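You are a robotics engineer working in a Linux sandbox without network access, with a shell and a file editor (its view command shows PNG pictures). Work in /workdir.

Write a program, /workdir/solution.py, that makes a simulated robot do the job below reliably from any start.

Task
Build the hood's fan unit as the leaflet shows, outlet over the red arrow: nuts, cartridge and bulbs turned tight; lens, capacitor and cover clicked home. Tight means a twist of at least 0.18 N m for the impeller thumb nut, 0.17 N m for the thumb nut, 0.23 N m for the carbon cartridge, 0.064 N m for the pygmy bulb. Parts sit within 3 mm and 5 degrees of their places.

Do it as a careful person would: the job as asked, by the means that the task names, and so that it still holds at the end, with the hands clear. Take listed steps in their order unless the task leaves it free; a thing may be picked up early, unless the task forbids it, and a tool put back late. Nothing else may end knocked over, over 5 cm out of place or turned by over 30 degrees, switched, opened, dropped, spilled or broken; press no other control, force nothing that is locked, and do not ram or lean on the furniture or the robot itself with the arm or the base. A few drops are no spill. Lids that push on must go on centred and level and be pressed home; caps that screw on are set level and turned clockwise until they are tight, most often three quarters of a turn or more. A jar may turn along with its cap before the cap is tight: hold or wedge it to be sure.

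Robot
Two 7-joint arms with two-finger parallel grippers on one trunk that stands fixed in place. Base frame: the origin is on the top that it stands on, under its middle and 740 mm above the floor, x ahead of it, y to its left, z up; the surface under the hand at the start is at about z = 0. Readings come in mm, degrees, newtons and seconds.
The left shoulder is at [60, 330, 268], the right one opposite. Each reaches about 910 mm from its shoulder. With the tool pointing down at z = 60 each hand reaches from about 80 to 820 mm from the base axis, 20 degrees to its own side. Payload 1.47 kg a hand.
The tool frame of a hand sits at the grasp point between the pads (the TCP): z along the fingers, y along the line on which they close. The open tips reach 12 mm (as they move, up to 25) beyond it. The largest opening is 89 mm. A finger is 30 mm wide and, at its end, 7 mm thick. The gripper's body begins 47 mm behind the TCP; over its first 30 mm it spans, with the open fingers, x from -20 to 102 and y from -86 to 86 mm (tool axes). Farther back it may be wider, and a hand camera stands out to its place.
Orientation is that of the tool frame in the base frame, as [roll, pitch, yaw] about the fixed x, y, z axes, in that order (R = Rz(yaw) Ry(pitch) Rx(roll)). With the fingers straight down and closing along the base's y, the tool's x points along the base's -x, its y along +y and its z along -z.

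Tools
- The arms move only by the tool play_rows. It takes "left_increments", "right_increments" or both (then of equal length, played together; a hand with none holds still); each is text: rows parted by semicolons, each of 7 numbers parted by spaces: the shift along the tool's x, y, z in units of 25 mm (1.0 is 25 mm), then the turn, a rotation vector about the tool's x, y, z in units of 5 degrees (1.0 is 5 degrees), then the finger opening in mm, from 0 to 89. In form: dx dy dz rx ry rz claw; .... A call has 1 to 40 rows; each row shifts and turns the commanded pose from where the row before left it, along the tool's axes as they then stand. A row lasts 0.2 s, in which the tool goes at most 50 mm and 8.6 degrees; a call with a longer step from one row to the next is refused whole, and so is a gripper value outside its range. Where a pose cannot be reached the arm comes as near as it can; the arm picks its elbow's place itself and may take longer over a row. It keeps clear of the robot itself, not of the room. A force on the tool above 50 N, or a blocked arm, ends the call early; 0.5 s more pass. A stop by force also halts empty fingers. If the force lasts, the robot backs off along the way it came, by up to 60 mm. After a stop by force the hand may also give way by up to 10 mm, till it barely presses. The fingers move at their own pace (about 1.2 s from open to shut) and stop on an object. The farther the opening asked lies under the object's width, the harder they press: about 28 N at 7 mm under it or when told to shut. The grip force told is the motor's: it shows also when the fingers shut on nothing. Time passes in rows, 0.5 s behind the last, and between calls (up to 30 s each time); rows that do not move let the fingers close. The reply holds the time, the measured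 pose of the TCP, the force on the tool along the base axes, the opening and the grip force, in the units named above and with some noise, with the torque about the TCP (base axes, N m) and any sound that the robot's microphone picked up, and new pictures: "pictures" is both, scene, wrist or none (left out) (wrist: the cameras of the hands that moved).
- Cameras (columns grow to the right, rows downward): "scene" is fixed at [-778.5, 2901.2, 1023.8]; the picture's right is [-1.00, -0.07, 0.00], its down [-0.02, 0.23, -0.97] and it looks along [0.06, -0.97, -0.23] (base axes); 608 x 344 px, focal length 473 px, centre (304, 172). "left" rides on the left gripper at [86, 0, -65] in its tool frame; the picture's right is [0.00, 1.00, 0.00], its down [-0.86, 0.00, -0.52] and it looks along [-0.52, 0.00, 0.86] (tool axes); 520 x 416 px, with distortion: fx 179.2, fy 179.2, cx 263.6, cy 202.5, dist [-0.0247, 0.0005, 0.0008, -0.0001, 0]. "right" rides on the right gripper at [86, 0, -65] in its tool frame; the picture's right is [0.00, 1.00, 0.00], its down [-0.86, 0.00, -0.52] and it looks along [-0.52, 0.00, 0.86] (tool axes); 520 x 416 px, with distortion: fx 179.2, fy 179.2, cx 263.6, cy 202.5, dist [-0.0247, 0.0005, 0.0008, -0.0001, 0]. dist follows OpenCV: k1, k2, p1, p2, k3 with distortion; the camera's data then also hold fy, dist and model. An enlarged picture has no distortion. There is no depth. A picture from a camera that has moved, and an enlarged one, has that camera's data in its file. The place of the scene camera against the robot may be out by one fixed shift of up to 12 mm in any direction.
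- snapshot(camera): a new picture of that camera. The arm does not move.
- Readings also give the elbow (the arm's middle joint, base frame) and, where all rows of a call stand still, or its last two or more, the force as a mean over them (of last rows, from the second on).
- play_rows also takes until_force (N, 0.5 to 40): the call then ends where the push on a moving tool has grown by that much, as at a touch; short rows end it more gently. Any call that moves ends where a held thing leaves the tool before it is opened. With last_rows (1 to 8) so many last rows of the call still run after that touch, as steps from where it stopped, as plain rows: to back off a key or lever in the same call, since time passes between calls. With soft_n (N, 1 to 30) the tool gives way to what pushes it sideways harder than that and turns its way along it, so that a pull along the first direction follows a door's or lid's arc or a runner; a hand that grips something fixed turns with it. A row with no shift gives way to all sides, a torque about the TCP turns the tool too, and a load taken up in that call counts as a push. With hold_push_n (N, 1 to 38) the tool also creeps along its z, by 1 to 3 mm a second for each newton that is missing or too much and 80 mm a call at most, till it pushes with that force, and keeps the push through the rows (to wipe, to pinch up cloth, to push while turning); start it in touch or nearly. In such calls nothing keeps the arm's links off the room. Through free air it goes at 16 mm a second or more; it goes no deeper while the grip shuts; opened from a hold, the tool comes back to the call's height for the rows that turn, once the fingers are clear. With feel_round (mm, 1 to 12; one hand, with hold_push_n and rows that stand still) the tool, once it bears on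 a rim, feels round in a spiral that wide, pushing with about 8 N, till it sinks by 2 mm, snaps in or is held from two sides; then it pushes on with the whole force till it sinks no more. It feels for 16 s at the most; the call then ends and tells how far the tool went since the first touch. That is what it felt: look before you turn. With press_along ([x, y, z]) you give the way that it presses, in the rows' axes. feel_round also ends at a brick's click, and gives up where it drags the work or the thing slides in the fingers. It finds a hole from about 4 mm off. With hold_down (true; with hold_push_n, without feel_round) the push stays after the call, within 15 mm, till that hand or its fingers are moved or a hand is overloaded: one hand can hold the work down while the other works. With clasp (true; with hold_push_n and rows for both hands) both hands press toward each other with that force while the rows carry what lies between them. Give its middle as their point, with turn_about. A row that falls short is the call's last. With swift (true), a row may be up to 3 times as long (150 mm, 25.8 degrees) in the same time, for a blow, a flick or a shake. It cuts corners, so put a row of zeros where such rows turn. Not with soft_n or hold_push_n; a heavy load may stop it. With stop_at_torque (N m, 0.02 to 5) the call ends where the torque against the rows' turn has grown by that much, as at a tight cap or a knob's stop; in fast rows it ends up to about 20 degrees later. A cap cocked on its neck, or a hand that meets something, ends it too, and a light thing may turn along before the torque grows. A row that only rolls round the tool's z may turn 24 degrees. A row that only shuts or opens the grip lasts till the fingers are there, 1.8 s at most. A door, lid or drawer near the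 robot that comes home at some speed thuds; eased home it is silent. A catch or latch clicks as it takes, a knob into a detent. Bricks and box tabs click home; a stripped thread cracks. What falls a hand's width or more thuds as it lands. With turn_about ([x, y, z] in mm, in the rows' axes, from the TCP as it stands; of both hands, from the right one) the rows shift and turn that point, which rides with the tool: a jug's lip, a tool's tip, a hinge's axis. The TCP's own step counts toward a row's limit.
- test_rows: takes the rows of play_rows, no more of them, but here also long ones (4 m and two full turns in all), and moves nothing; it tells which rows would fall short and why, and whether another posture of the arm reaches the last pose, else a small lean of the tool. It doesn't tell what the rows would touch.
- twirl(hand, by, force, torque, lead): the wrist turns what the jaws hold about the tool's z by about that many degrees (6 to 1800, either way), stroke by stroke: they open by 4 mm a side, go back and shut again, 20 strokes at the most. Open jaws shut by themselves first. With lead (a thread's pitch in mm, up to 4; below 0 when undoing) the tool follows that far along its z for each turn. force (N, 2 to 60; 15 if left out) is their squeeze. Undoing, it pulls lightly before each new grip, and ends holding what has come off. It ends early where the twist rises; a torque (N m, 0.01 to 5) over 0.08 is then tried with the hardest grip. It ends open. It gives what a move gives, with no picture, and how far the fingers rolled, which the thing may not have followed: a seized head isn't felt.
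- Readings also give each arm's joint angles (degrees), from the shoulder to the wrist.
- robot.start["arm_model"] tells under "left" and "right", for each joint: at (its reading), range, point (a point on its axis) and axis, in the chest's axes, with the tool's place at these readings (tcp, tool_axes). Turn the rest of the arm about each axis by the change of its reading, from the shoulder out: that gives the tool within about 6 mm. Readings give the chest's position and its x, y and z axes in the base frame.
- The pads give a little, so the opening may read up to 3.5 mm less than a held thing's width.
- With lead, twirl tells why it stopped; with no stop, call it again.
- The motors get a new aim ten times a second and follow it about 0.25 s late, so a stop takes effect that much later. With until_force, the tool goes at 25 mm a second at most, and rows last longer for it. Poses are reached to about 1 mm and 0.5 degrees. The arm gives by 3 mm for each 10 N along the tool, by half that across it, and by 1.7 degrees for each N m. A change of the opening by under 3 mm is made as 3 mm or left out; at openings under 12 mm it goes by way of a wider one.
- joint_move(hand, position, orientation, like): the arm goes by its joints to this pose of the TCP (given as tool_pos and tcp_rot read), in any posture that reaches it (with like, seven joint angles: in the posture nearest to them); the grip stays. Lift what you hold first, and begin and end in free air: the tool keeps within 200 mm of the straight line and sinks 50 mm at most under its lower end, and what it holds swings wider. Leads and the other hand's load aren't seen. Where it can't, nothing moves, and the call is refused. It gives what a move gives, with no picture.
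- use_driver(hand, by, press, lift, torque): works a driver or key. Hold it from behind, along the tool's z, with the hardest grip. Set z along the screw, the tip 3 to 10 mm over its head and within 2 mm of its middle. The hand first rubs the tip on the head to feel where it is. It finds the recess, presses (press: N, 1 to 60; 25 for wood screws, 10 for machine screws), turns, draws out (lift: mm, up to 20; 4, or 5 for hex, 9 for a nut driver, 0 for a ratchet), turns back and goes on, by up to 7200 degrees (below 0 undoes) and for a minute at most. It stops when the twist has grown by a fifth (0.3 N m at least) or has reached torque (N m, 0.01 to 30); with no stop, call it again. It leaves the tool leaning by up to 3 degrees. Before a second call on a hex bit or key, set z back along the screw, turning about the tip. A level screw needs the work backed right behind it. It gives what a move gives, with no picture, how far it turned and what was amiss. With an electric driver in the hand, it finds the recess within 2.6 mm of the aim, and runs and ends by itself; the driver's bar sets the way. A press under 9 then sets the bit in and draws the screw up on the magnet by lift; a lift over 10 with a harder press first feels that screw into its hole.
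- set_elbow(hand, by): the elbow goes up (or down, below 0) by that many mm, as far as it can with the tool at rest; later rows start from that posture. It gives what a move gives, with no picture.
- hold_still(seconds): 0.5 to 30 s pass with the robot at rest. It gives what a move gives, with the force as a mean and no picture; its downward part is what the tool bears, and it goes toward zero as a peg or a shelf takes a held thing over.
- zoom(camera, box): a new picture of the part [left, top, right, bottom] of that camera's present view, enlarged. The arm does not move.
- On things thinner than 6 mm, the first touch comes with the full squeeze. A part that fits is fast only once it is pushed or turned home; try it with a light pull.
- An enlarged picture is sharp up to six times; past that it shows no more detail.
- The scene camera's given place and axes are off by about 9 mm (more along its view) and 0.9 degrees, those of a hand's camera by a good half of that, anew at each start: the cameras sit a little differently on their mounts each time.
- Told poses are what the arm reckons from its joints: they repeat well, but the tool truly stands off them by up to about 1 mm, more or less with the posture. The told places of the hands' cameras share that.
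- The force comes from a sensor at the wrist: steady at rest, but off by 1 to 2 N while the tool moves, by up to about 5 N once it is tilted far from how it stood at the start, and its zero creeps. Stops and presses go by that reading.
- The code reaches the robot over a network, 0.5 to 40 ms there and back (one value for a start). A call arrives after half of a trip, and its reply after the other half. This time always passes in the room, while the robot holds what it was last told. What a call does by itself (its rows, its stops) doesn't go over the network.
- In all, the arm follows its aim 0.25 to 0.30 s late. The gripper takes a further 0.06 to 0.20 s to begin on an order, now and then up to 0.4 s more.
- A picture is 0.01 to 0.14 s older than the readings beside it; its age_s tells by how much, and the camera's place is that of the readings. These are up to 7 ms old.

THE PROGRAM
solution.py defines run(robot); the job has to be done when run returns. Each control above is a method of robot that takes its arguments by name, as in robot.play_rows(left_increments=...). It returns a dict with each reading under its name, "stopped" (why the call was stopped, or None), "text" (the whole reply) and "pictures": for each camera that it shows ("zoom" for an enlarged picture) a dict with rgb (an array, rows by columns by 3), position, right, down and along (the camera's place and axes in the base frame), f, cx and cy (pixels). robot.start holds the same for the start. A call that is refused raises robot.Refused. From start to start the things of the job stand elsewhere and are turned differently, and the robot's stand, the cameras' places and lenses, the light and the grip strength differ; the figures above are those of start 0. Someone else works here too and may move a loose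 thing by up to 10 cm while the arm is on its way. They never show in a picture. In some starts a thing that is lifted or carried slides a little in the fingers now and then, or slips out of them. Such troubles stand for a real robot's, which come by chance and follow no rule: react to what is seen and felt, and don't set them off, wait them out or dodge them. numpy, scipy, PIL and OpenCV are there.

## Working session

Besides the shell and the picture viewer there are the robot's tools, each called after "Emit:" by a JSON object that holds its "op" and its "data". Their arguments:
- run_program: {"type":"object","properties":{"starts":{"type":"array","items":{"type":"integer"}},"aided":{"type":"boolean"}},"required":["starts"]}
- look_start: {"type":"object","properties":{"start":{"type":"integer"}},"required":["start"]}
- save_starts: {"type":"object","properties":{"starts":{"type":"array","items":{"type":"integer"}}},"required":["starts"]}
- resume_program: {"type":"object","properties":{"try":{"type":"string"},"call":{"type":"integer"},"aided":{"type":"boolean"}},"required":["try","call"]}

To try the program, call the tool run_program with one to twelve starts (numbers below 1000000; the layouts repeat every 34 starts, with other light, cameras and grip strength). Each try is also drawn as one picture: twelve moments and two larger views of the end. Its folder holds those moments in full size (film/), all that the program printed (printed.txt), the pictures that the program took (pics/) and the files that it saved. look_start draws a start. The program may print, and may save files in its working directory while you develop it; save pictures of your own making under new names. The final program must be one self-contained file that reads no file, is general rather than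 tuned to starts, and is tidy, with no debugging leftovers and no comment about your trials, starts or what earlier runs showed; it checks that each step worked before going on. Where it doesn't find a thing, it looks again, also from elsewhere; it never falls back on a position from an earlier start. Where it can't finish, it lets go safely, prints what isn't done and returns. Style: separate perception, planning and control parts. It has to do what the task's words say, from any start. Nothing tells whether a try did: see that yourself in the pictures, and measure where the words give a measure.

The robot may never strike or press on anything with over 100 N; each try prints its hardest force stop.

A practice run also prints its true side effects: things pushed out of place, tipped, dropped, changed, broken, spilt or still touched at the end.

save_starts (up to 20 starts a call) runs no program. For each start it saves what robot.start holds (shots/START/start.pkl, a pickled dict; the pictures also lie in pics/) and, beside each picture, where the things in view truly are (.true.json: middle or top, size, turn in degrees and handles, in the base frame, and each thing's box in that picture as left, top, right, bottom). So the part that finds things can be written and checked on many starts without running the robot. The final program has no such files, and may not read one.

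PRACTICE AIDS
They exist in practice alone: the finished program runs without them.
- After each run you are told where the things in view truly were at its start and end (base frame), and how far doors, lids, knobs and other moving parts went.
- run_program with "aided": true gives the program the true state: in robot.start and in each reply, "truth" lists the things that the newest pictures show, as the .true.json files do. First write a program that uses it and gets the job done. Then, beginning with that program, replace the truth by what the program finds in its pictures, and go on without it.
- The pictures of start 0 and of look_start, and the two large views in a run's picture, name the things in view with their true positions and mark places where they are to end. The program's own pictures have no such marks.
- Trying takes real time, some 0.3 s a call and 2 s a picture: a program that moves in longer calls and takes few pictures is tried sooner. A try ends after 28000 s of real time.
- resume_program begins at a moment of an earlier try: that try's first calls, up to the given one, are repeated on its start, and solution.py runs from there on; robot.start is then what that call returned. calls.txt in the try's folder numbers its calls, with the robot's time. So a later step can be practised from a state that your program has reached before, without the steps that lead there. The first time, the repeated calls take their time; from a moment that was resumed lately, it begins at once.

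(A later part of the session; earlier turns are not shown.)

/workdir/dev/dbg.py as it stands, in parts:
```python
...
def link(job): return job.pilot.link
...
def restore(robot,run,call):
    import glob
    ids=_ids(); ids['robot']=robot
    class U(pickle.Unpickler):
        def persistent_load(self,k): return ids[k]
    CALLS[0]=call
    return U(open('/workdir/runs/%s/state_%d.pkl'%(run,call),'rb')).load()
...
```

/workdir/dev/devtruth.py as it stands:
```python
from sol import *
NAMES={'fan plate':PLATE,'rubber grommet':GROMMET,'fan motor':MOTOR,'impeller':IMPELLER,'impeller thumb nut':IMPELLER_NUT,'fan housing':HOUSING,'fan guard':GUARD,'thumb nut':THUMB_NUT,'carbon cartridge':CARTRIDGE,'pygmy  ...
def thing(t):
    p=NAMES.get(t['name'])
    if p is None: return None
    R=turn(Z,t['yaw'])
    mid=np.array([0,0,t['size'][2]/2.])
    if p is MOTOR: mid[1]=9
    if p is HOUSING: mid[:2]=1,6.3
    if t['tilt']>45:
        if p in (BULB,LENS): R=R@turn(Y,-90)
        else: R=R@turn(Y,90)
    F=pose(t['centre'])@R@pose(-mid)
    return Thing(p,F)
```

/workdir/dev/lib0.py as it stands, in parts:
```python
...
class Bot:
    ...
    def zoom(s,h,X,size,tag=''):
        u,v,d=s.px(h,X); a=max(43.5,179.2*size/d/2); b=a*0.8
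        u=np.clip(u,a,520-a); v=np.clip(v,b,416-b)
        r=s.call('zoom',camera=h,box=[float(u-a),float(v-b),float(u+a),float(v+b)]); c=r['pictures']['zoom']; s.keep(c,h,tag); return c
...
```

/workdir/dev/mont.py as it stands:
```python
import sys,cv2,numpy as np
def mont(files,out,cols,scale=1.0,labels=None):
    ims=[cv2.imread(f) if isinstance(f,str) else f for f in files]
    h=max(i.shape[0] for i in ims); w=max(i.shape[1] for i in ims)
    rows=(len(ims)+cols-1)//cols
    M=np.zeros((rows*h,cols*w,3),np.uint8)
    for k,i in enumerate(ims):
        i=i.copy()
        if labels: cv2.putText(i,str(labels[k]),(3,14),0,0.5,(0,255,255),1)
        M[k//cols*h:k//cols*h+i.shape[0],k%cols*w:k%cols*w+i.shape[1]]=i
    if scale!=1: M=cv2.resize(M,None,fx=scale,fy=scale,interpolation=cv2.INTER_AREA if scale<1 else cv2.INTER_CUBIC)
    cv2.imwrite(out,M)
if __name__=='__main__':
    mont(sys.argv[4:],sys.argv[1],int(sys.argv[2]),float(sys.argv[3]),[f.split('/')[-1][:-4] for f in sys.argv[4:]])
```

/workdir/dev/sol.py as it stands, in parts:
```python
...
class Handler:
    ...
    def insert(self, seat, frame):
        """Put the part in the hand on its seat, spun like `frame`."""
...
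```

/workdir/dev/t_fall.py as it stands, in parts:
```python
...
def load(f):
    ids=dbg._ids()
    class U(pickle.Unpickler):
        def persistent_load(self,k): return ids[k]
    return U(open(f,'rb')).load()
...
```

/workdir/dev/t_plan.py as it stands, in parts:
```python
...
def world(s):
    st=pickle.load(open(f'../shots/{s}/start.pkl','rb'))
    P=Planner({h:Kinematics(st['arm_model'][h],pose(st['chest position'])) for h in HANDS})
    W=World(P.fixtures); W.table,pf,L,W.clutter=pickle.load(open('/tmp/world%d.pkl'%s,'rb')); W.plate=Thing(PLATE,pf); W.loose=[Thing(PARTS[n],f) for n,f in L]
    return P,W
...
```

```bash
cd /workdir && cat src/e_planning.py; sed -n 355,416p runs/049_start299/log.txt | cut -c1-250; ls runs/049_start299 | head -80
```

```text
# =============================================================================
# Planning: grasps, regrasps and routes
# =============================================================================

HANDS = ("left", "right")
LINK_RADIUS = 55.0
SAFE_HEIGHT = 290.0      # of the TCP, over everything
SURVEY_HEIGHT = 450.0    # of the camera
SURVEYS = [(340, {"right": (-640, -400, -160), "left": (800, 560, 320, 80)}),   # the camera's x, and its y at each stop
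           (440, {"right": (-520, -280, -40), "left": (680, 440, 200)})]
SLACK = 9.0              # by how much the fingers open to go round a screwed part
REGRASP_COST = 9.0
EASY_COST = 8.0
CRAMPED_COST = 22.0
SETBACK_COST = 12.0
HANDOVER_COST = 3.0
BLIND_COST = 5.0
SIDE = {"left": 1, "right": -1}
COLUMN = Part("arm base", Shape([Round(64, 0, 16), Round(58, 16, 320)]))
MAST = Part("camera mast", Shape(
    [Round(50, 0, 72), Block((155, 56), 72, 114, (-40, 0)), Round(26, 114, 700, (-50, 0))]))


def downward(yaw, lean=0.0):
    """The tool pointing down with its camera toward `yaw`, leaning back from it by `lean`."""
    return turn(Z, yaw) @ turn(Y, -lean) @ turn(X, 180)


@lru_cache(maxsize=None)
def hand_outline(opening):
    """The hand's corners, and points on its surface about a centimetre apart."""
    shape = hand_shape(opening)[0]
    return np.concatenate([solid.corners for solid in shape.solids]), thinned(shape.surface, 10)


def thinned(points, step):
    return points[np.unique(np.round(points / step), axis=0, return_index=True)[1]]


class Room:
    """What stands on the table, as points, for questions of clearance."""

    def __init__(self, points):
        self.points, self.tree = points, cKDTree(points)

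    def hand_gap(self, tool, opening):
        """The least distance from the hand to anything that rises above its lowest corner."""
        shape = hand_shape(opening)[0]
        lowest = apply(tool, hand_outline(opening)[0])[:, 2].min()
        if lowest < 1.0:
            return 0.0
        near = self.points[np.abs(self.points[:, 1] - tool[1, 3]) < 240]
        local = apply(inverse(tool), near[(near[:, 2] > lowest - 1.0) & (np.abs(near[:, 0] - tool[0, 3]) < 240)])
        local = local[(local > shape.low - 15).all(1) & (local < shape.high + 15).all(1)]
        return min(shape.distance(local).min(), 15.0) if len(local) else 15.0

    def gap(self, points, most):
        return min(self.tree.query(points, distance_upper_bound=most)[0].min(), points[:, 2].min(), most)

    def hides(self, point, eye):
        return self.gap(np.linspace(point, eye, 25)[4:], 5) < 5

    def free_spots(self):
        """The roomiest places on the right, in the middle and on the left."""
        grid = np.stack(np.meshgrid(np.arange(150, 500, 20.0), np.arange(-500, 700, 20.0)), -1).reshape(-1, 2)
        score = np.minimum(cKDTree(self.points[:, :2]).query(grid)[0], 130) - 0.05 * np.abs(grid[:, 0] - 380)
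        return [grid[np.argmax(np.where((grid[:, 1] >= low) & (grid[:, 1] < high), score, -99))]
                for low, high in ((-500, -200), (-200, 0), (0, 250), (250, 600))]


@dataclass
class Hold:
    """One way to hold a part at one place."""
    hand: str
    grasp: Grasp
    frame: np.ndarray   # the part, spun to where the grasp suits
    cost: float

    @property
    def tool(self):
        return self.frame @ self.grasp.frame


@dataclass
class Sweep:
    """A hand over a screwed part, and the rolls about its own z between which it is free."""
    hand: str
    tool: np.ndarray
    first: float
    last: float
    cost: float

    def roll(self, tool):
        return heading((inverse(self.tool) @ tool)[:2, 0])


def parking(hand):
    """Where a hand waits, with the bulge of its shoulder turned away from the work."""
    return shift(-410, SIDE[hand] * 600, 340) @ downward(SIDE[hand] * 150)


def viewpoint(hand, x, y, z=SURVEY_HEIGHT):
    """The tool's pose that has the camera at this place, looking down and a little toward the middle."""
    tool = downward(SIDE[hand] * 90, 12)
    return shift(*(np.array([x, y, z]) - apply(tool, CAMERA[:3, 3]))) @ tool


class Planner:
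    def __init__(self, kinematics):
        self.kinematics = kinematics
        self.fixtures = [Thing(MAST, pose()), *(Thing(COLUMN, shift(*arm.shoulder[:2])) for arm in kinematics.values())]
        self.bases = cKDTree([arm.shoulder[:2] for arm in kinematics.values()])
        self.setbacks = []   # hands and poses at which something went wrong
        self.idle = {}       # the arm that waits while each hand works
        for hand, other in zip(HANDS, HANDS[::-1]):
            arm = kinematics[other]
            self.idle[hand] = cKDTree(np.concatenate(arm.links(arm.postures([parking(other)])[0][0])))

    def from_base(self, tool):
        """Where the TCP stands, seen from the nearer of the arms' bases."""
        return tool[:2, 3] - self.bases.data[self.bases.query(tool[:2, 3])[1]]

    def standoff(self, tool):
        """The shift, square to the grip, to where a hand that is close by an arm's base can come straight down."""
        away, between = self.from_base(tool), unit(np.cross(tool[:3, 1], Z)[:2])
        return shift(*(np.clip(115 - np.linalg.norm(away), 0, 15) * np.sign(between @ away) * between))

    def self_gap(self, hand, joints, tool, opening=FULL_OPENING):
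        """How far the forearm and the hand keep from the rest of the robot."""
        upper, fore = self.kinematics[hand].links(joints)
        corners, skin = hand_outline(FULL_OPENING)
        gripper = apply(tool, np.r_[corners, skin[::4], hand_outline(opening)[0]])
        bases = self.bases.query(gripper[:, :2])[0] - np.interp(gripper[:, 2], (80, 170), (79, 67))
        return min(self.idle[hand].query(fore)[0].min() - 2 * LINK_RADIUS, bases.min(),
                   *(tree.query(gripper)[0].min() - LINK_RADIUS for tree in (self.idle[hand], cKDTree(upper))))

    def closeness(self, hand, joints, tool, room, opening):
        """What it costs the arm to come as near as it does to the room and to the robot itself."""
        fore = self.kinematics[hand].links(joints)[1]
        to_room = room.gap(fore[3:], LINK_RADIUS + 30) - LINK_RADIUS + 8
        to_robot = self.self_gap(hand, joints, tool, opening)
        if to_room <= 6 or to_robot <= -5:
            return np.inf
        return 8 * (1 - min(to_room, to_robot, 30) / 30) ** 2 + CRAMPED_COST * (to_robot <= 6)

    def posture_costs(self, hand, tools, room, rise=0.0, opening=FULL_OPENING):
        """What it costs the arm to stand at each pose, and `rise` above it."""
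        arm = self.kinematics[hand]
        costs = np.full(len(tools), np.inf)
        near = np.flatnonzero([np.linalg.norm(apply(t, [0, 0, -247]) - arm.shoulder) < 725 for t in tools])
        if len(near):
            tools = np.asarray(tools)[near]
            joints, cost = arm.postures(tools)
            if rise:
                cost = np.maximum(cost, arm.postures(shift(z=rise) @ tools)[1])
            for i in np.flatnonzero(np.isfinite(cost)):
                costs[near[i]] = cost[i] + self.closeness(hand, joints[i], tools[i], room, opening)
        return costs

    @staticmethod
    def crowding(room, tool, grasp):
        """What it costs the hand to come as near as it does to the room, on its way down and as it shuts."""
        shutting = [(tool, opening) for opening in np.arange(grasp.opening - 22, grasp.width, -22)]
        gap = np.inf
        for stage in ((tool, grasp.opening), (shift(z=25) @ tool, grasp.opening), *shutting):
            gap = min(gap, room.hand_gap(*stage))
            if gap <= 1.5:
                return np.inf
        return 12 * (1 - gap / 15) ** 3

    def holds(self, grasps, symmetry, frame, room, rise=40.0, in_view=None):
        """The best hold for each hand and grasp on a part at this place, if possible with a point in view."""
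        best = {}
        for grasp in grasps:
            tools = frame @ np.array(symmetry) @ grasp.frame
            spins = np.flatnonzero((np.abs(tools[:, 2, 1]) < 0.55) & (tools[:, 2, 2] < -0.3))
            awkward = np.array([self.crowding(room, tool, grasp) + 15 * abs(tool[2, 1]) for tool in tools[spins]])
            spins, awkward = spins[awkward < np.inf], awkward[awkward < np.inf]
            if in_view is not None:
                eyes = [apply(tool, CAMERA[:3, 3]) + rise * Z for tool in tools[spins]]
                awkward += [BLIND_COST * room.hides(in_view, eye) for eye in eyes]
            for hand in HANDS if len(spins) else ():
                costs = (grasp.cost + awkward + self.posture_costs(hand, tools[spins], room, rise, grasp.opening)
                         + [SETBACK_COST * self.setbacks_near(hand, tool) for tool in tools[spins]])
                if costs.min() < np.inf:
                    best[hand, grasp] = Hold(hand, grasp, frame @ symmetry[spins[costs.argmin()]], costs.min())
        return best

    def setbacks_near(self, hand, tool):
        return sum(hand == other and math.dist(tool[:3, 3], failed[:3, 3]) < 25
                   and np.linalg.norm(rotation_vector(inverse(failed) @ tool)) < 25 for other, failed in self.setbacks)

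    def stopovers(self, part, grasps, rests, room):
        """The holds at each of the places where a part could be set down on its way."""
        found = []
        for spot, rest in itertools.product(room.free_spots(), rests):
            round_part = part.symmetry is ROUND and rest[2, 2] > 0.99
            for yaw in range(0, 1 if round_part else 360, 45):
                frame = shift(*spot) @ turn(Z, yaw) @ rest
                if room.gap(apply(frame, part.shape.surface[::5]) + 12 * Z, 12) >= 11.5:
                    found.append(self.holds(grasps, part.symmetry, frame, room))
        return found

    def resting_place(self, part, hold, room):
        """A pose in which a part can be set down without a change of hold: a roomy one, or else where it was."""
        key = hold.hand, hold.grasp
        options = [holds[key] for holds in self.stopovers(part, [hold.grasp], part.rests, room) if key in holds]
        return min(options, key=lambda option: option.cost, default=hold).frame

    def transfer(self, thing, goal, rise, room):
        """The next pick and place toward the goal: two holds, and whether the second is at the goal."""
        def cheapest(holds):
            return min([(hold.cost + onward[key][0], i, key) for i, (key, hold) in enumerate(holds.items())
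                        if key in onward], default=(np.inf, 0, None))

        part = thing.part
        picks = self.holds(part.grasps, part.symmetry, thing.frame, room, in_view=thing.middle)
        if not any(hold.cost < EASY_COST for hold in picks.values()):
            picks |= self.holds(part.last_resorts, part.symmetry, thing.frame, room, in_view=thing.middle)
        goals = self.holds(part.grasps, part.symmetry, goal, room, rise)
        onward = {key: (hold.cost, hold) for key, hold in goals.items()}
        if picks and goals and cheapest(picks)[0] > REGRASP_COST + EASY_COST:
            best = [hold.grasp for holds in (picks, goals)
                    for hold in sorted(holds.values(), key=lambda hold: hold.cost)[:6]]
            grasps = dict.fromkeys(best + part.grasps * (len(part.rests) > 2))
            stopovers = self.stopovers(part, grasps, part.rests, room)
            for _ in range(3):
                for holds in stopovers:
                    rest = cheapest(holds)[0] + REGRASP_COST
                    for key, hold in holds.items():
                        if rest + hold.cost < onward.get(key, (np.inf,))[0]:
                            onward[key] = rest + hold.cost, hold
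        key = cheapest(picks)[2]
        return key and (picks[key], onward[key][1], onward[key][1] is goals.get(key))

    def turnover(self, thing, room):
        """A pick and place, given like a transfer, after which a part that is the wrong way up settles another way."""
        part = thing.part
        picks = self.holds(part.turnovers, part.symmetry, thing.frame, room, in_view=thing.middle)
        for lift in (0, 3, 6) if picks else ():
            stopovers = self.stopovers(part, part.turnovers, [shift(z=lift) @ part.tilted(part.turned_to)], room)
            options = [(picks[key], hold, False) for holds in stopovers for key, hold in holds.items() if key in picks]
            if options:
                return min(options, key=lambda option: option[0].cost + option[1].cost)
        return None

    def is_cramped(self, plate):
        """Whether the arms' bases leave no fair way to fit one of the parts, with the plate at this pose."""
        things = [Thing(PLATE, plate), *self.fixtures]
        for seat in STEPS:
            part, goal = seat.part, plate @ seat.frame
            if np.linalg.norm(self.from_base(goal)) < 200:
                room = Room(np.concatenate([thing.surface() for thing in things]))
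                needs = [(part.grasps, part.symmetry), *[(pressing(part.shape.high[2]), ROUND)] * seat.clicks]
                for grasps, symmetry in needs:
                    if not any(hold.cost < CRAMPED_COST for hold in self.holds(grasps, symmetry, goal, room).values()):
                        return True
                if seat.thread and not any(sweep.last - sweep.first > 85 for sweep in self.turnings(part, goal, room)):
                    return True
            things.append(Thing(part, goal))
        return False

    def plate_shift(self, plate, room):
        """A short slide of the plate that gives all its seats room: the hold on it and the slide; or None."""
        def distance(slide):
            return self.bases.query([(slide @ plate.frame @ seat.frame)[:2, 3] for seat in STEPS])[0].min()

        slides = [shift(*polar(length, angle)) for length in (42, 34, 26) for angle in range(0, 360, 15)]
        slides = [slide for slide in slides if room.tree.query(apply(slide, plate.surface()))[0].min() > 8]
        whole = Room(np.r_[room.points, plate.surface()[plate.surface()[:, 2] > 45]])
        holds = self.holds(PLATE.grasps, PLATE.symmetry, plate.frame, whole)
        for slide in sorted(slides, key=distance, reverse=True)[:4]:
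            after = self.holds(PLATE.grasps, PLATE.symmetry, slide @ plate.frame, room)
            options = [(holds[key].cost + after[key].cost, holds[key]) for key in holds if key in after]
            if options and not self.is_cramped(slide @ plate.frame):
                return min(options, key=lambda option: option[0])[1], slide
        return None

    def wrist_centred(self, hand, tool):
        """The pose rolled about its own z until the wrist is in the middle of its range."""
        arm = self.kinematics[hand]
        tools = [tool @ turn(Z, roll) for roll in range(0, 360, 30)]
        joints, costs = arm.postures(tools)
        best = np.argmin(costs + np.abs(joints[:, 6]) / 100)
        return tools[best] @ turn(Z, -joints[best, 6] * np.sign(arm.axes[6] @ arm.tool[:3, 2]))

    def sweep(self, hand, tool, opening, room, rise, limit=2 * EASY_COST):
        """The widest swing that a hand can make about the tool's z with its cost under a limit, or None."""
        middle, rolls = self.wrist_centred(hand, tool), np.arange(-150.0, 151.0, 10.0)
        tools = [middle @ turn(Z, roll) for roll in rolls]
        costs = self.posture_costs(hand, tools, room, rise)
        clear = [cost < limit and room.hand_gap(tool, opening) > 2.5 for tool, cost in zip(tools, costs)]
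        runs = [[i for i, _ in run] for free, run in itertools.groupby(enumerate(clear), lambda pair: pair[1]) if free]
        run = max(runs, key=len, default=[])
        if len(run) < 5:
            return None
        return Sweep(hand, middle, rolls[run[0]], rolls[run[-1]], np.mean(costs[run]) + 60 / len(run))

    def turnings(self, part, goal, room, limit=2 * EASY_COST):
        """The sweeps in which one hand or the other can turn a part on its seat."""
        grasp = part.grasps[0]
        sweeps = [self.sweep(hand, goal @ grasp.frame, grasp.width + SLACK, room, 40, limit) for hand in HANDS]
        return list(filter(None, sweeps))

    def calibration_sweep(self, hand, plate, room):
        """Where a hand can best turn about itself over the plate."""
        options = []
        for x, y in itertools.product((-110, 0, 110), (-90, 0, 90)):
            sweep = self.sweep(hand, pose(apply(plate.frame, [x, y, 155])) @ downward(0), FULL_OPENING, room, 100)
            if sweep:
                options.append((sweep.cost + np.hypot(x, y) / 100 + max(240 + sweep.first - sweep.last, 0) / 10, sweep))
        return min(options, key=lambda option: option[0], default=(0, None))[1]

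    def lookouts(self, target, eyes, room):
        """For each place of the camera that is in reach: the cost, hand and pose that best show `target`."""
        found = []
        for eye in eyes:
            tools = [shift(*(eye - apply(downward(yaw), CAMERA[:3, 3]))) @ downward(yaw) for yaw in range(0, 360, 30)]
            slants = [(lambda p: p[:2] / p[2])(apply(inverse(tool @ CAMERA), target)) for tool in tools]
            tools = [tool for tool, (x, y) in zip(tools, slants)
                     if abs(x) < 0.5 and -0.75 < y < 0.2 and room.hand_gap(tool, FULL_OPENING) >= 15]
            options = [(cost + BLIND_COST * room.hides(target, eye), hand, tool) for hand in HANDS if tools
                       for cost, tool in zip(self.posture_costs(hand, tools, room), tools) if cost < CRAMPED_COST]
            found += sorted(options, key=lambda option: option[0])[:1]
        return sorted(found, key=lambda option: option[0])

    def clear_above(self, hand, tool):
        """A pose over `tool` that is high enough to pass everything, drawn away from the other arm as needed."""
        arm = self.kinematics[hand]
        middle = np.array([400, SIDE[hand] * 200])
        for share in np.arange(0, 1.01, 0.1):
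            aside = share * (middle - tool[:2, 3])
            above = [shift(*aside, z) @ tool for z in np.arange(max(SAFE_HEIGHT - tool[2, 3], 0), -1, -30)[:4]]
            joints, costs = arm.postures(above)
            best = np.argmax(costs < costs.min() + 3)
            if costs[best] < EASY_COST and self.self_gap(hand, joints[best], above[best]) > 45:
                return above[best]
        return shift(*middle, SAFE_HEIGHT) @ downward(heading(tool[:2, 1]) + 90)

    def route(self, hand, start, joints, end, body, clearance, room):
        """Tool poses from `start` to `end`, as low as `body` (points in the tool frame) can pass; or None."""
        arm = self.kinematics[hand]
        ends = np.array([start[:2, 3], end[:2, 3]]) - arm.shoulder[:2]
        if np.linalg.norm(rotation_vector(inverse(start) @ end)) + math.dist(*ends) < 5:
            return [end]
        if angle_between(*ends) > 115:
            return None
        steps = np.linspace(joints, arm.postures([end])[0][0], 16)
        headings = np.unwrap([heading(arm.joint_points(q)[1][:2, 1]) for q in steps], period=360)
        swept = headings[-1] - headings[0]
        yaw = swept + wrap(heading(end[:2, 1]) - heading(start[:2, 1]) - swept)
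        lean = rotation_vector(inverse(turn(Z, yaw) @ start) @ end)

        shares = np.linspace(0, 1, int(max(math.dist(*ends) / 15, abs(yaw) / 6, np.linalg.norm(lean) / 6)) + 2)
        track = ends[0] + shares[:, None] * (ends[1] - ends[0])
        first, last = np.minimum(np.linalg.norm(ends, axis=1), 330)
        least = np.interp(shares, (0, 0.25, 0.75, 1), (first, max(first, last), max(first, last), last))
        track = arm.shoulder[:2] + unit(track) * np.maximum(np.linalg.norm(track, axis=1), least)[:, None]
        level = [shift(*at) @ turn(Z, s * yaw) @ pose(rotation=start[:3, :3]) @ twist(np.r_[0, 0, 0, s * lean])
                 for at, s in zip(track, shares)]
        lowest = clearance - min(apply(tool, body)[:, 2].min() for tool in level)
        for height in max(min(start[2, 3], end[2, 3]), lowest) + np.arange(0, 280, 20):
            path = [shift(z=height) @ tool for tool in level]
            if (all(room.gap(apply(tool, body), 16) >= (16 if 0.1 < s < 0.9 else 8) for tool, s in zip(path, shares))
                    and self.forearm_passes(arm, path[::4], room)):
                return path + [end]
        return None

    @staticmethod
    def forearm_passes(arm, tools, room):
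        joints, costs = arm.postures(tools)
        return all(room.gap(arm.links(q)[1][3:], LINK_RADIUS) >= LINK_RADIUS for q in joints[np.isfinite(costs)])
[665 1012] pressed 30.0 [0.96 0.59 0.47] [-0.2  0.1  1.2] True
[669 1014] on guide 0 [ 1.41  0.85 -1.06] [-0.  0.  0.] 0.907 150
[669 1014] fitted cover True True [ 1.41  0.85 -1.06]
[669 1014] #### SAVED before capacitor real 1282 cpu 74 mem 351
[672 1020] confirm capacitor [-0.36  1.35] 0.796 147 0.043
[672 1020] ends capacitor [np.float32(-0.12686205), np.float32(1.2240603)] 1.0
[672 1020] == capacitor left 5 8.242 2.567 True
[675 1025] confirm capacitor [-0.8  -1.23] 0.852 108 0.0
[679 1031] confirm capacitor [-0.07  0.17] 0.889 108 0.009
[682 1035] gripped [-0.18  0.12  0.44] 24.8 24.8 27.3 [-0.7  0.3  0.4]
[683 1035] confirm capacitor [-0.39  0.11] 0.836 67 0.0
[687 1042] in hand [ 0.14  0.11 -0.32] [-0.21 -1.07 -0.06] 0.866 67
[688 1042] plate [1.14 0.91 1.51] [-0.   -0.    0.27] 0.795 893
[690 1047] pushed 3 [-0.19  0.05  1.99] [-0.3  0.   1.5]
[699 1059] HEARD ['heard: snap']
[699 1059] pressed 30.0 [ 0.77 -0.4   0.47] [-0.2 -0.3  4.3] True
[703 1062] on guide 0 [ 0.09 -0.13 -0.36] [-0. -0. -0.] 0.919 99
[703 1062] fitted capacitor True True [ 0.09 -0.13 -0.36]
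[703 1062] #### SAVED before lens real 1318 cpu 77 mem 351
[706 1067] no glide True
[710 1074] confirm lens [-0.56  0.56] 0.962 1054 0.0
[710 1074] ends lens [np.float32(0.3726964), np.float32(0.4961624)] 0.168
[713 1081] no glide True
[717 1087] confirm lens [-0.26 -0.15] 0.902 1129 0.0
[717 1087] ends lens [np.float32(0.39661288), np.float32(0.5366459)] 0.544
[720 1095] no glide True
[724 1102] confirm lens [ 1.04 -0.03] 0.898 1105 0.007
[724 1102] ends lens [np.float32(0.46141863), np.float32(0.41394544)] 1.544
[724 1102] == lens left 12 1.041 1.079 False
[727 1120] no glide True
[728 1125] STOPPED stopped (left hand): the force on the tool passed its limit at 50 N (the readings are from after the stop); the commanded pose is now the measured one
[728 1125] !!!! lens: the left arm was stopped: stopped (left hand): the force on the tool passed its limit at 50 N (the readings are from after the stop); the commanded pose is now the measured one
[731 1129] no glide True
[739 1140] no glide True
[752 1150] confirm lens [-0.69  0.08] 1.074 2954 0.0
[752 1150] confirm burner crown [-0.99 -0.97] 0.729 410 0.178
[752 1150] sighted []
[752 1150] sighted []
[752 1150] sighted []
[752 1150] == lens left 13 1.043 1.119 False
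[755 1167] confirm lens [-1.15 -0.43] 0.834 1024 0.007
[757 1170] confirm lens [-0.23  0.39] 0.796 905 0.0
[759 1174] gripped [ 0.83 -0.04  0.48] 75.9 76 22.8 [-0.7  0.1  0.6]
[760 1174] confirm lens [-0.25 -0.23] 0.982 622 0.0
[764 1181] in hand [ 0.72 -0.52 -1.04] [ 0.26  0.16 -0.15] 0.807 623
[768 1186] set down 1.593
[771 1189] == lens left 17 3.089 3.044 True
[772 1189] test_rows (row 32: joint 6 at its end (1 is at the shoulder); short by 1.0 mm and 7.0 degrees; another posture of the arm reaches the last pose)
[772 1189] no glide False
[778 1198] confirm lens [-1.01  0.15] 0.847 474 0.0
[780 1201] confirm lens [-0.03 -0.13] 0.776 533 0.0
[782 1205] gripped [ 0.29 -0.25 -0.25] 50.0 50 22.6 [-0.8  0.4  0.6]
[783 1205] confirm lens [-0.16 -0.24] 0.631 540 0.008
[787 1214] in hand [-0.99 -0.17 -0.29] [-0.61  0.12 -0.05] 1.013 539
[788 1214] plate [-0.27  1.36 -0.1 ] [-0.   -0.    0.02] 0.804 2267
[790 1223] pushed 3 [0.15 0.03 1.5 ] [-0.8  0.2  0.7]
[798 1236] HEARD ['heard: snap']
[798 1236] pressed 30.0 [ 1.2   0.16 -0.92] [-1.   0.3  1.3] True
[802 1239] on guide 0 [-0.4  -1.33 -0.68] [-0.  0. -0.] 0.931 691
[802 1239] fitted lens True True [-0.4  -1.33 -0.68]
[805 1245] !!!! The fan unit is built.
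[805 1245] END real 1468 cpu 103 mem 351
calls.txt
f_c0096_001_grommet.jpg
f_c0098_002_grommet.jpg
f_c0101_003_grommet.jpg
f_c0105_004_grommet.jpg
f_c0105_005_grommet.jpg
f_c0105_006_grommet.jpg
f_c0105_007_grommet.jpg
f_c0106_008_plate.jpg
f_c0106_009_plate.jpg
f_c0115_010_grommet.jpg
f_c0118_011_grommet.jpg
f_c0121_012_grommet.jpg
f_c0124_013_grommet.jpg
f_c0128_014_grommet.jpg
f_c0128_015_grommet.jpg
f_c0128_016_grommet.jpg
f_c0128_017_grommet.jpg
f_c0129_018_plate.jpg
f_c0129_019_plate.jpg
f_c0137_020_grommet.jpg
f_c0140_021_grommet.jpg
f_c0142_022_grommet.jpg
f_c0145_023_grommet.jpg
f_c0149_024_grommet.jpg
f_c0149_025_grommet.jpg
f_c0149_026_grommet.jpg
f_c0149_027_grommet.jpg
f_c0150_028_plate.jpg
f_c0150_029_plate.jpg
f_c0158_030_grommet.jpg
f_c0162_031_motor.jpg
f_c0165_032_motor.jpg
f_c0168_033_motor.jpg
f_c0172_034_motor.jpg
f_c0173_035_plate.jpg
f_c0173_036_plate.jpg
f_c0179_037_motor.jpg
f_c0179_038_motor.jpg
f_c0179_039_motor.jpg
f_c0179_040_motor.jpg
f_c0179_041_motor.jpg
f_c0179_042_motor.jpg
f_c0179_043_motor.jpg
f_c0183_044_impeller.jpg
f_c0186_045_impeller.jpg
f_c0189_046_impeller.jpg
f_c0194_047_impeller.jpg
f_c0194_048_impeller.jpg
f_c0194_049_impeller.jpg
f_c0194_050_impeller.jpg
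f_c0195_051_plate.jpg
f_c0195_052_plate.jpg
f_c0204_053_impeller.jpg
f_c0204_054_impeller.jpg
f_c0204_055_impeller.jpg
f_c0204_056_impeller.jpg
f_c0204_057_impeller.jpg
f_c0204_058_impeller.jpg
f_c0207_059_impellernut.jpg
f_c0209_060_impellernut.jpg
f_c0212_061_impellernut.jpg
f_c0216_062_impellernut.jpg
f_c0217_063_plate.jpg
f_c0217_064_plate.jpg
f_c0222_065_impellernut.jpg
f_c0228_066_impellernut.jpg
f_c0234_067_impellernut.jpg
f_c0240_068_impellernut.jpg
f_c0246_069_impellernut.jpg
f_c0252_070_impellernut.jpg
f_c0258_071_impellernut.jpg
f_c0272_072_impellernut.jpg
f_c0276_073_housing.jpg
f_c0280_074_housing.jpg
f_c0283_075_housing.jpg
f_c0287_076_housing.jpg
f_c0288_077_plate.jpg
f_c0288_078_plate.jpg
f_c0296_079_housing.jpg
```

```bash
cd /workdir && ls runs/049_start299 | grep -v "^f_c" | tr '\n' ' '; ls runs/049_start299/film; ls runs/049_start299/pics | tail -70 | tr '\n' ' '; cat dev/dbg.py; sed -n 700,745p runs/049_start299/calls.txt
```

```text
calls.txt film film.png log.txt pics printed.txt solution.py state_115.pkl state_137.pkl state_158.pkl state_179.pkl state_204.pkl state_272.pkl state_296.pkl state_319.pkl state_398.pkl state_478.pkl state_514.pkl state_574.pkl state_637.pkl state_669.pkl state_703.pkl state_89.pkl 00_0s.png
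01_42s.png
02_99s.png
03_136s.png
04_192s.png
05_293s.png
06_406s.png
07_564s.png
08_775s.png
09_912s.png
10_1067s.png
11_1245s.png
700_zoom.json 700_zoom.png 701_zoom.json 701_zoom.png 721_zoom.json 721_zoom.png 724_zoom.json 724_zoom.png 727_zoom.json 727_zoom.png 731_zoom.json 731_zoom.png 735_zoom.json 735_zoom.png 739_zoom.json 739_zoom.png 740_zoom.json 740_zoom.png 755_zoom.json 755_zoom.png 763_zoom.json 763_zoom.png 770_zoom.json 770_zoom.png 777_zoom.json 777_zoom.png 789_zoom.json 789_zoom.png 790_zoom.json 790_zoom.png 791_zoom.json 791_zoom.png 792_zoom.json 792_zoom.png 797_zoom.json 797_zoom.png 798_zoom.json 798_zoom.png 799_zoom.json 799_zoom.png 800_zoom.json 800_zoom.png 803_zoom.json 803_zoom.png 804_zoom.json 804_zoom.png 805_zoom.json 805_zoom.png 806_zoom.json 806_zoom.png 809_zoom.json 809_zoom.png 811_zoom.json 811_zoom.png 814_zoom.json 814_zoom.png 818_zoom.json 818_zoom.png 833_zoom.json 833_zoom.png 835_zoom.json 835_zoom.png 838_zoom.json 838_zoom.png 842_zoom.json 842_zoom.png 843_zoom.json 843_zoom.png 857_zoom.json 857_zoom.png import os
os.environ['OMP_NUM_THREADS']='1'
import sol, pickle, time, resource, traceback
from devtruth import *
np.set_printoptions(precision=2,suppress=True,linewidth=200)
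N=[0]; CALLS=[0]; CLOCK=[0]; T0=time.time()
def log(*a):
    print('[%d %.0f]'%(CALLS[0],CLOCK[0]),*[round(float(x),3) if isinstance(x,(float,np.floating)) else x for x in a],flush=True,file=OUT[0])
sol.log=log
OUT=[None]
def to_file():
    OUT[0]=open('log.txt','w')
    def p(*a): print(CALLS[0],str(*a)[:130]); log('!!!!',*a)
    sol.print=p
_fit=sol.fit_edges
def draw(p,things,others,motion):
    im=(255*(p.rgb[...,::-1]/255.)**0.7).astype(np.uint8).copy()
    pts,_=sol.visible_edges(p,[Thing(t.part,motion@t.frame) for t in things],others)
    for u,v in p.project(pts)[0]: im[int(v+.5),int(u+.5)]=(0,255,0)
    return im[::-1,::-1]
def fit(pictures,things,pivot,freedom,spreads=FINE,others=(),**k):
    f=_fit(pictures,things,pivot,freedom,spreads,others,**k)
    if SAVE[0] and len(pictures)<=2 and spreads is not SEARCH and len(spreads)!=11:
        for p in pictures:
            N[0]+=1; cv2.imwrite('f_c%04d_%03d_%s.jpg'%(CALLS[0],N[0],things[0].part.name.replace(' ','')),draw(p,things,others,f.motion),[1,88])
    return f
SAVE=[True]; CAP=[1600]
sol.fit_edges=fit
_call=sol.Link.call
def call(self,tool,**k):
    if CALLS[0]>CAP[0]: raise Enough()
    CALLS[0]+=1
    try: r=_call(self,tool,**k)
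    except sol.Trouble as e:
        CALLS[0]-=1; log("REFUSED",str(e)[:200]); raise
    CLOCK[0]=r.get('clock',CLOCK[0])
    if r.get('truth'): self.truth=r['truth']
    h=[x for x in r['text'].split('\n') if 'heard' in x]
    if h: log('HEARD',h)
    s=r.get('stopped')
    if s and 'as much as was asked' not in s and 'torque' not in s and 'twist' not in s: log('STOPPED',s)
    return r
sol.Link.call=call
def extra(r): return [x for x in r['text'].split('\n') if not x.startswith(('left_','right_','chest','clock','truth'))]
_leads=sol.World.leads; _examine=sol.World.examine
def dump(name,obj):
    ids={id(v):k for k,v in _ids().items()}
    class P(pickle.Pickler):
        def persistent_id(self,o): return ids.get(id(o))
    P(open('%s_%d.pkl'%(name,CALLS[0]),'wb')).dump(obj)
def keep_falls():
    def leads(self,pictures,part,place,reach):
        if reach<400: dump('fall',(self,pictures,place,part,[]))
        return _leads(self,pictures,part,place,reach)
    def examine(self,pictures,lead):
        dump('exam',(self,pictures,lead,[])); return _examine(self,pictures,lead)
    sol.World.leads=leads; sol.World.examine=examine
def _ids():
    d={'P'+k:v for k,v in vars(sol).items() if isinstance(v,sol.Part)}; d['ROUND']=sol.ROUND
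    d.update({'S'+s.name:s for s in sol.STEPS})
    for k,p in list(d.items()):
        if isinstance(p,sol.Part): d.update({k+'g%d'%i:g for i,g in enumerate(p.grasps+p.last_resorts+p.turnovers)})
    return d
def link(job): return job.pilot.link
def save(job):
    L=link(job); ids={id(v):k for k,v in _ids().items()}; ids[id(L.robot)]='robot'
    class P(pickle.Pickler):
        def persistent_id(self,o): return ids.get(id(o))
    r=L.readings; L.readings={k:v for k,v in r.items() if k!='pictures'}
    P(open('state_%d.pkl'%CALLS[0],'wb')).dump(job); L.readings=r
def restore(robot,run,call):
    import glob
    ids=_ids(); ids['robot']=robot
    class U(pickle.Unpickler):
        def persistent_load(self,k): return ids[k]
    CALLS[0]=call
    return U(open('/workdir/runs/%s/state_%d.pkl'%(run,call),'rb')).load()
def show(arm,tag,r=None):
    log(tag,'t',arm.link.readings['clock'],arm.tool[:3,3],'yaw',heading(arm.tool[:2,0]),'F',arm.reading('ft_force'),'T',arm.link.readings[arm.hand+'_ft_torque'],'w',arm.width,arm.reading('grasp_force'),'j7',arm.joints[6],*(extra(r) if r else []))
def snap(arm,points,border,name):
    p=arm.look_at(points,border); cv2.imwrite('s_c%d_%s.jpg'%(CALLS[0],name),(255*(p.rgb[::-1,::-1,::-1]/255.)**0.7).astype(np.uint8)); return p
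_jfit=sol.Job.fit
UNTIL=[None]
class Enough(Exception): pass
def jfit(self,seat):
    if seat in self.world.mounted: return
    if seat.name==UNTIL[0]: raise Enough()
    save(self); log('#### SAVED before',seat.name,'real %.0f cpu %.0f mem %d'%(time.time()-T0,time.process_time(),resource.getrusage(0).ru_maxrss/1024))
    return _jfit(self,seat)
sol.Job.fit=jfit
def full(robot,until=None):
    UNTIL[0]=until
    try: sol.run(robot)
    except Enough: pass
    except Exception: print(traceback.format_exc())
    log('END real %.0f cpu %.0f mem %d'%(time.time()-T0,time.process_time(),resource.getrusage(0).ru_maxrss/1024))
def resume(robot,run,call,until=None):
    UNTIL[0]=until
    job=restore(robot,run,call); job.pilot.take_stock=lambda:None
    _s=save
    try:
        sol.Pilot.take_stock=lambda self:None; sol.Job.make_room=lambda self:None; del job.pilot.take_stock
        job.run()
    except Enough: pass
    except Exception: print(traceback.format_exc())
    log('END real %.0f cpu %.0f mem %d'%(time.time()-T0,time.process_time(),resource.getrusage(0).ru_maxrss/1024))
700 1060.8 s play_rows
701 1060.8 s test_rows
702 1062.1 s play_rows
703 1062.2 s zoom
704 1062.4 s test_rows
705 1063.7 s play_rows
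706 1066.8 s joint_move
707 1072.5 s joint_move
708 1072.6 s test_rows
709 1073.9 s play_rows
710 1074.0 s zoom
711 1074.2 s test_rows
712 1075.5 s play_rows
713 1080.7 s joint_move
714 1085.3 s joint_move
715 1085.3 s test_rows
716 1086.7 s play_rows
717 1086.7 s zoom
718 1086.9 s test_rows
719 1088.3 s play_rows
720 1095.1 s joint_move
721 1100.0 s joint_move
722 1100.1 s test_rows
723 1101.5 s play_rows
724 1101.5 s zoom
725 1111.2 s test_rows
726 1112.6 s play_rows
727 1120.1 s joint_move
728 1124.6 s joint_move
729 1124.6 s test_rows
730 1126.0 s play_rows
731 1129.4 s joint_move
732 1134.3 s joint_move
733 1134.3 s test_rows
734 1135.3 s play_rows
735 1135.3 s zoom
736 1135.3 s zoom
737 1135.4 s zoom
738 1135.4 s zoom
739 1140.1 s joint_move
740 1146.2 s joint_move
741 1146.2 s test_rows
742 1147.9 s play_rows
743 1148.0 s zoom
744 1148.0 s zoom
745 1148.0 s zoom
```

```bash
cd /workdir && cat runs/049_start299/printed.txt | head -40; python dev/mont.py v/a.png 2 1.0 runs/049_start299/film/10_1067s.png runs/049_start299/film/11_1245s.png; cat > solution.py <<'EOF'
import sys; sys.path.insert(0,'/workdir/dev')
from dbg import *
def run(robot):
    print(robot.start['text'])
    job=restore(robot,'049_start299',703)
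    L=link(job); L.readings=robot.start
    for a in job.pilot.arms.values(): print(a.hand,a.tool,a.joints)
    for t in job.world.loose: print(t.part.name,t.middle)
    print(job.world.plate.middle)
    r=robot.snapshot(camera='scene')
    cv2.imwrite('scene.png',r['pictures']['scene']['rgb'][...,::-1])
    r=robot.snapshot(camera='left')
    cv2.imwrite('left.png',r['pictures']['left']['rgb'][...,::-1])
    r=robot.zoom(camera='scene',box=[180,60,460,220])
    cv2.imwrite('scenez.png',r['pictures']['zoom']['rgb'][...,::-1])
EOF
cat dev/devsolution.py
```

```text
728 lens: the left arm was stopped: stopped (left hand): the force on the tool passed its limit at 50 N (the readings are from after t
805 The fan unit is built.
import sys
sys.path.insert(0,'/workdir/dev')
from dbg import *
def run(robot):
    to_file(); keep_falls(); full(robot)
```

View /workdir/v/a.png

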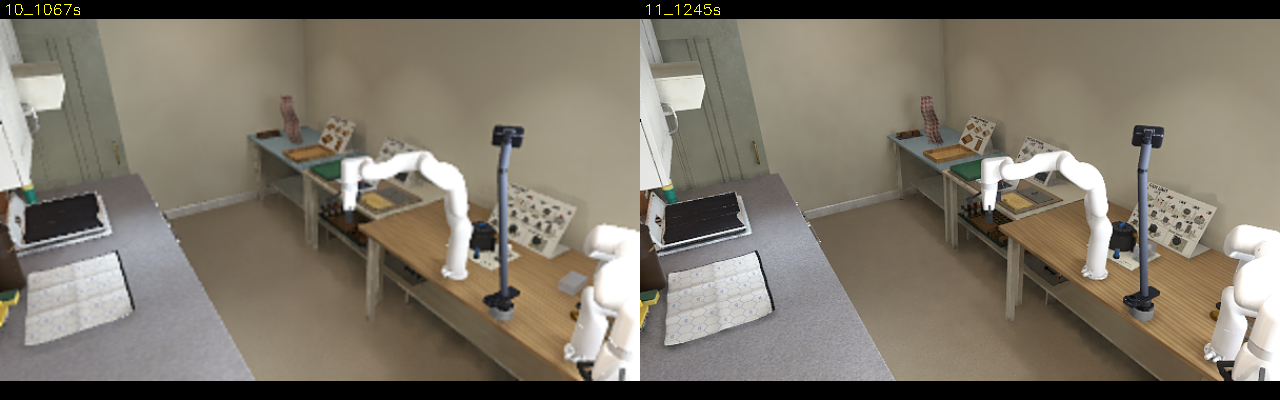

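Emit:
{"op": "resume_program", "data": {"try": "049_start299", "call": 728}}

```text
start 299: the program ran to its end; ended at 1103 s after 3 calls; force stops 0; side effects: none; picture: runs/050_start299/film.png
truly, at the start (base frame, mm): fan plate middle [337.0, 395.0, 60.0], turned -87.0 degrees; rubber grommet middle [130.0, 607.0, 5.0], turned -46.0 degrees; rubber grommet middle [316.0, 911.0, 5.0], turned -73.0 degrees; rubber grommet middle [117.0, 550.0, 5.0], turned 104.0 degrees; fan motor middle [282.0, 621.0, 30.0], turned -63.0 degrees; impeller middle [162.0, 763.0, 18.0], turned -82.0 degrees; fan housing middle [453.0, 736.0, 45.0], turned -93.0 degrees; fan guard middle [213.0, 73.0, 11.0], turned -168.0 degrees; impeller thumb nut middle [307.0, 753.0, 14.0], turned -83.0 degrees; thumb nut middle [164.0, 220.0, 9.0], turned 159.0 degrees; carbon cartridge middle [438.0, 100.0, 20.0], turned 127.0 degrees; pygmy bulb middle [516.0, 522.0, 33.0], turned -81.0 degrees; pygmy bulb middle [597.0, 643.0, 13.0], turned 14.0 degrees; lamp lens middle [442.0, -49.0, 25.0], turned 97.0 degrees; capacitor middle [521.0, 277.0, 12.0], turned 68.0 degrees; terminal cover middle [516.0, 375.0, 11.0], turned -98.0 degrees
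truly, at the end (base frame, mm): fan plate middle [337.0, 396.0, 60.0], turned -87.0 degrees; rubber grommet middle [398.0, 443.0, 17.0], turned -71.0 degrees; fan motor middle [363.0, 444.0, 55.0], turned -85.0 degrees; impeller middle [356.0, 449.0, 82.0], turned 39.0 degrees; fan housing middle [477.0, 711.0, 45.0], turned -71.0 degrees; fan guard middle [213.0, 73.0, 11.0], turned -168.0 degrees; impeller thumb nut middle [307.0, 753.0, 14.0], turned -83.0 degrees; thumb nut middle [164.0, 220.0, 9.0], turned 159.0 degrees; thumb nut middle [138.0, -91.0, 9.0], turned 23.0 degrees; carbon cartridge middle [438.0, 100.0, 20.0], turned 127.0 degrees; lamp lens middle [442.0, -49.0, 25.0], turned 97.0 degrees; capacitor middle [248.0, 361.0, 38.0], turned -71.0 degrees; terminal cover middle [516.0, 375.0, 11.0], turned -98.0 degrees; stove knob middle [504.0, -175.0, 14.0], turned -90.0 degrees; knob bezel middle [429.0, -170.0, 4.0], turned -90.0 degrees; large flame cap middle [344.0, -165.0, 5.0], turned -90.0 degrees
clock: 1102.7
left_tool_pos: [498.3, -41.9, 230.0]
left_tcp_rot: [-179.9, -30.0, -173.1]
left_ft_force: [-0.5, 0.2, 0.0]
left_ft_torque: [-0.02, -0.05, 0.01]
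left_width: 88.9
left_grasp_force: 0.0
left_joint angles: [31.3, 45.4, 1.2, 51.5, 18.4, 106.4, -139.2]
left_elbow: [268.9, 202.0, 436.0]
right_tool_pos: [-410.0, -600.3, 340.1]
right_tcp_rot: [180.0, 0.0, -149.8]
right_ft_force: [-0.1, 0.2, 0.3]
right_ft_torque: [-0.04, 0.01, 0.01]
right_width: 88.9
right_grasp_force: 0.0
right_joint angles: [-145.4, 13.2, -5.6, 82.2, 1.3, 84.7, -1.2]
right_elbow: [-39.9, -392.8, 541.2]
chest position: [0.1, 0.1, 267.9]
chest axes: [[1.0, -0.0001, 0.0], [0.0001, 1.0, 0.0], [0.0, 0.0, 1.0]]
left [[ -0.86  -0.12  -0.5  498.3 ]
 [ -0.1    0.99  -0.06 -41.9 ]
 [  0.5   -0.    -0.87 230.  ]
 [  0.     0.     0.     1.  ]] [  31.3   45.4    1.2   51.5   18.4  106.4 -139.2]
right [[  -0.86   -0.5    -0.   -410.  ]
 [  -0.5     0.86    0.   -600.3 ]
 [   0.      0.     -1.    340.1 ]
 [   0.      0.      0.      1.  ]] [-145.4   13.2   -5.6   82.2    1.3   84.7   -1.2]
leaflet [667.27 374.56 134.  ]
lens [443.64 -48.66  25.  ]
bulb holder [520.65 495.41  10.  ]
burner crown [ 254.83 -189.51    7.  ]
[336.68 394.79  62.91]
```

```bash
cd /workdir && python - <<'EOF'
import json,glob,os
fs=sorted(glob.glob('runs/049_start299/pics/*.json'),key=lambda f:int(os.path.basename(f).split('_')[0]))
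for f in fs[-48:]:
    j=json.load(open(f)); print(os.path.basename(f),{k:(v if not isinstance(v,list) else [round(x,2) for x in v]) for k,v in j.items() if k in('camera','position','along','clock','name')})
EOF
grep -c . runs/049_start299/log.txt; grep -n "REFUSED" runs/049_start299/log.txt | tail -5 | cut -c1-260; cat runs/049_*/log.txt | grep -c REFUSED; cat runs/049_*/log.txt | grep REFUSED | sed 's/.*REFUSED//' | sed 's/[0-9]\+/N/g' | sort | uniq -c | cut -c1-260
```

```text
629_zoom.json {'position': [471.4, 613.5, 73.2], 'along': [0.85, 0.2, -0.48]}
632_zoom.json {'position': [470.8, 613.6, 44.6], 'along': [0.85, 0.2, -0.48]}
636_zoom.json {'position': [404.2, 253.1, 208.0], 'along': [-0.01, 0.49, -0.87]}
637_zoom.json {'position': [404.2, 253.2, 208.1], 'along': [-0.01, 0.49, -0.87]}
647_zoom.json {'position': [490.2, 291.2, 194.3], 'along': [-0.51, -0.02, -0.86]}
654_zoom.json {'position': [352.1, 217.8, 145.6], 'along': [0.31, 0.41, -0.85]}
660_zoom.json {'position': [351.4, 219.2, 143.6], 'along': [0.32, 0.41, -0.86]}
666_zoom.json {'position': [351.9, 218.3, 141.3], 'along': [0.32, 0.41, -0.85]}
672_zoom.json {'position': [352.2, 218.0, 140.4], 'along': [0.31, 0.41, -0.86]}
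688_zoom.json {'position': [486.0, 258.9, 203.0], 'along': [-0.49, 0.17, -0.85]}
691_zoom.json {'position': [514.0, 371.0, 223.1], 'along': [0.04, 0.24, -0.97]}
693_zoom.json {'position': [514.5, 370.4, 158.9], 'along': [0.04, 0.24, -0.97]}
696_zoom.json {'position': [514.2, 370.3, 138.0], 'along': [0.04, 0.24, -0.97]}
700_zoom.json {'position': [242.3, 485.0, 175.4], 'along': [0.01, -0.23, -0.97]}
701_zoom.json {'position': [242.3, 485.0, 175.4], 'along': [0.01, -0.23, -0.97]}
721_zoom.json {'position': [155.4, 475.4, 208.8], 'along': [0.52, 0.02, -0.86]}
724_zoom.json {'position': [648.5, 396.6, 242.6], 'along': [-0.52, 0.0, -0.86]}
727_zoom.json {'position': [523.2, 284.3, 221.9], 'along': [-0.09, -0.21, -0.97]}
731_zoom.json {'position': [522.9, 283.3, 162.1], 'along': [-0.09, -0.21, -0.97]}
735_zoom.json {'position': [522.4, 284.4, 138.0], 'along': [-0.09, -0.22, -0.97]}
739_zoom.json {'position': [285.4, 239.2, 69.3], 'along': [-0.3, 0.93, -0.23]}
740_zoom.json {'position': [285.4, 239.2, 69.3], 'along': [-0.3, 0.93, -0.23]}
755_zoom.json {'position': [330.7, 317.3, 217.4], 'along': [-0.64, 0.33, -0.69]}
763_zoom.json {'position': [422.8, 125.1, 254.6], 'along': [-0.26, -0.44, -0.86]}
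770_zoom.json {'position': [350.2, 100.0, 255.0], 'along': [0.0, -0.52, -0.86]}
777_zoom.json {'position': [536.5, -197.1, 255.6], 'along': [0.0, 0.52, -0.86]}
789_zoom.json {'position': [478.0, 56.5, 370.0], 'along': [-0.45, -0.26, -0.86]}
790_zoom.json {'position': [478.0, 56.5, 370.0], 'along': [-0.45, -0.26, -0.86]}
791_zoom.json {'position': [478.0, 56.5, 370.0], 'along': [-0.45, -0.26, -0.86]}
792_zoom.json {'position': [478.0, 56.5, 370.0], 'along': [-0.45, -0.26, -0.86]}
797_zoom.json {'position': [477.4, -153.7, 369.2], 'along': [-0.26, 0.45, -0.85]}
798_zoom.json {'position': [477.4, -153.7, 369.2], 'along': [-0.26, 0.45, -0.85]}
799_zoom.json {'position': [477.4, -153.7, 369.2], 'along': [-0.26, 0.45, -0.85]}
800_zoom.json {'position': [477.4, -153.7, 369.2], 'along': [-0.26, 0.45, -0.85]}
803_zoom.json {'position': [353.5, -114.0, 369.6], 'along': [0.26, 0.45, -0.85]}
804_zoom.json {'position': [353.5, -114.0, 369.6], 'along': [0.26, 0.45, -0.85]}
805_zoom.json {'position': [353.6, -114.0, 369.6], 'along': [0.26, 0.45, -0.85]}
806_zoom.json {'position': [353.6, -114.1, 369.6], 'along': [0.26, 0.45, -0.85]}
809_zoom.json {'position': [604.0, -28.3, 139.2], 'along': [-0.87, -0.11, -0.48]}
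811_zoom.json {'position': [603.2, -28.6, 90.0], 'along': [-0.87, -0.11, -0.48]}
814_zoom.json {'position': [603.6, -28.6, 54.9], 'along': [-0.87, -0.11, -0.48]}
818_zoom.json {'position': [369.2, -29.5, 268.7], 'along': [0.0, 0.48, -0.88]}
833_zoom.json {'position': [382.2, -0.4, 317.4], 'along': [-0.24, 0.0, -0.97]}
835_zoom.json {'position': [381.7, -0.1, 264.9], 'along': [-0.24, 0.0, -0.97]}
838_zoom.json {'position': [381.9, -0.3, 232.3], 'along': [-0.24, 0.0, -0.97]}
842_zoom.json {'position': [536.3, 292.0, 141.9], 'along': [-0.97, -0.04, -0.24]}
843_zoom.json {'position': [536.3, 292.0, 141.9], 'along': [-0.97, -0.04, -0.24]}
857_zoom.json {'position': [350.1, 200.7, 261.8], 'along': [0.11, 0.51, -0.85]}
416
12:[91 100] REFUSED joint_move was refused: it found no way there; nothing moved
73
     73  joint_move was refused: it found no way there; nothing moved
```

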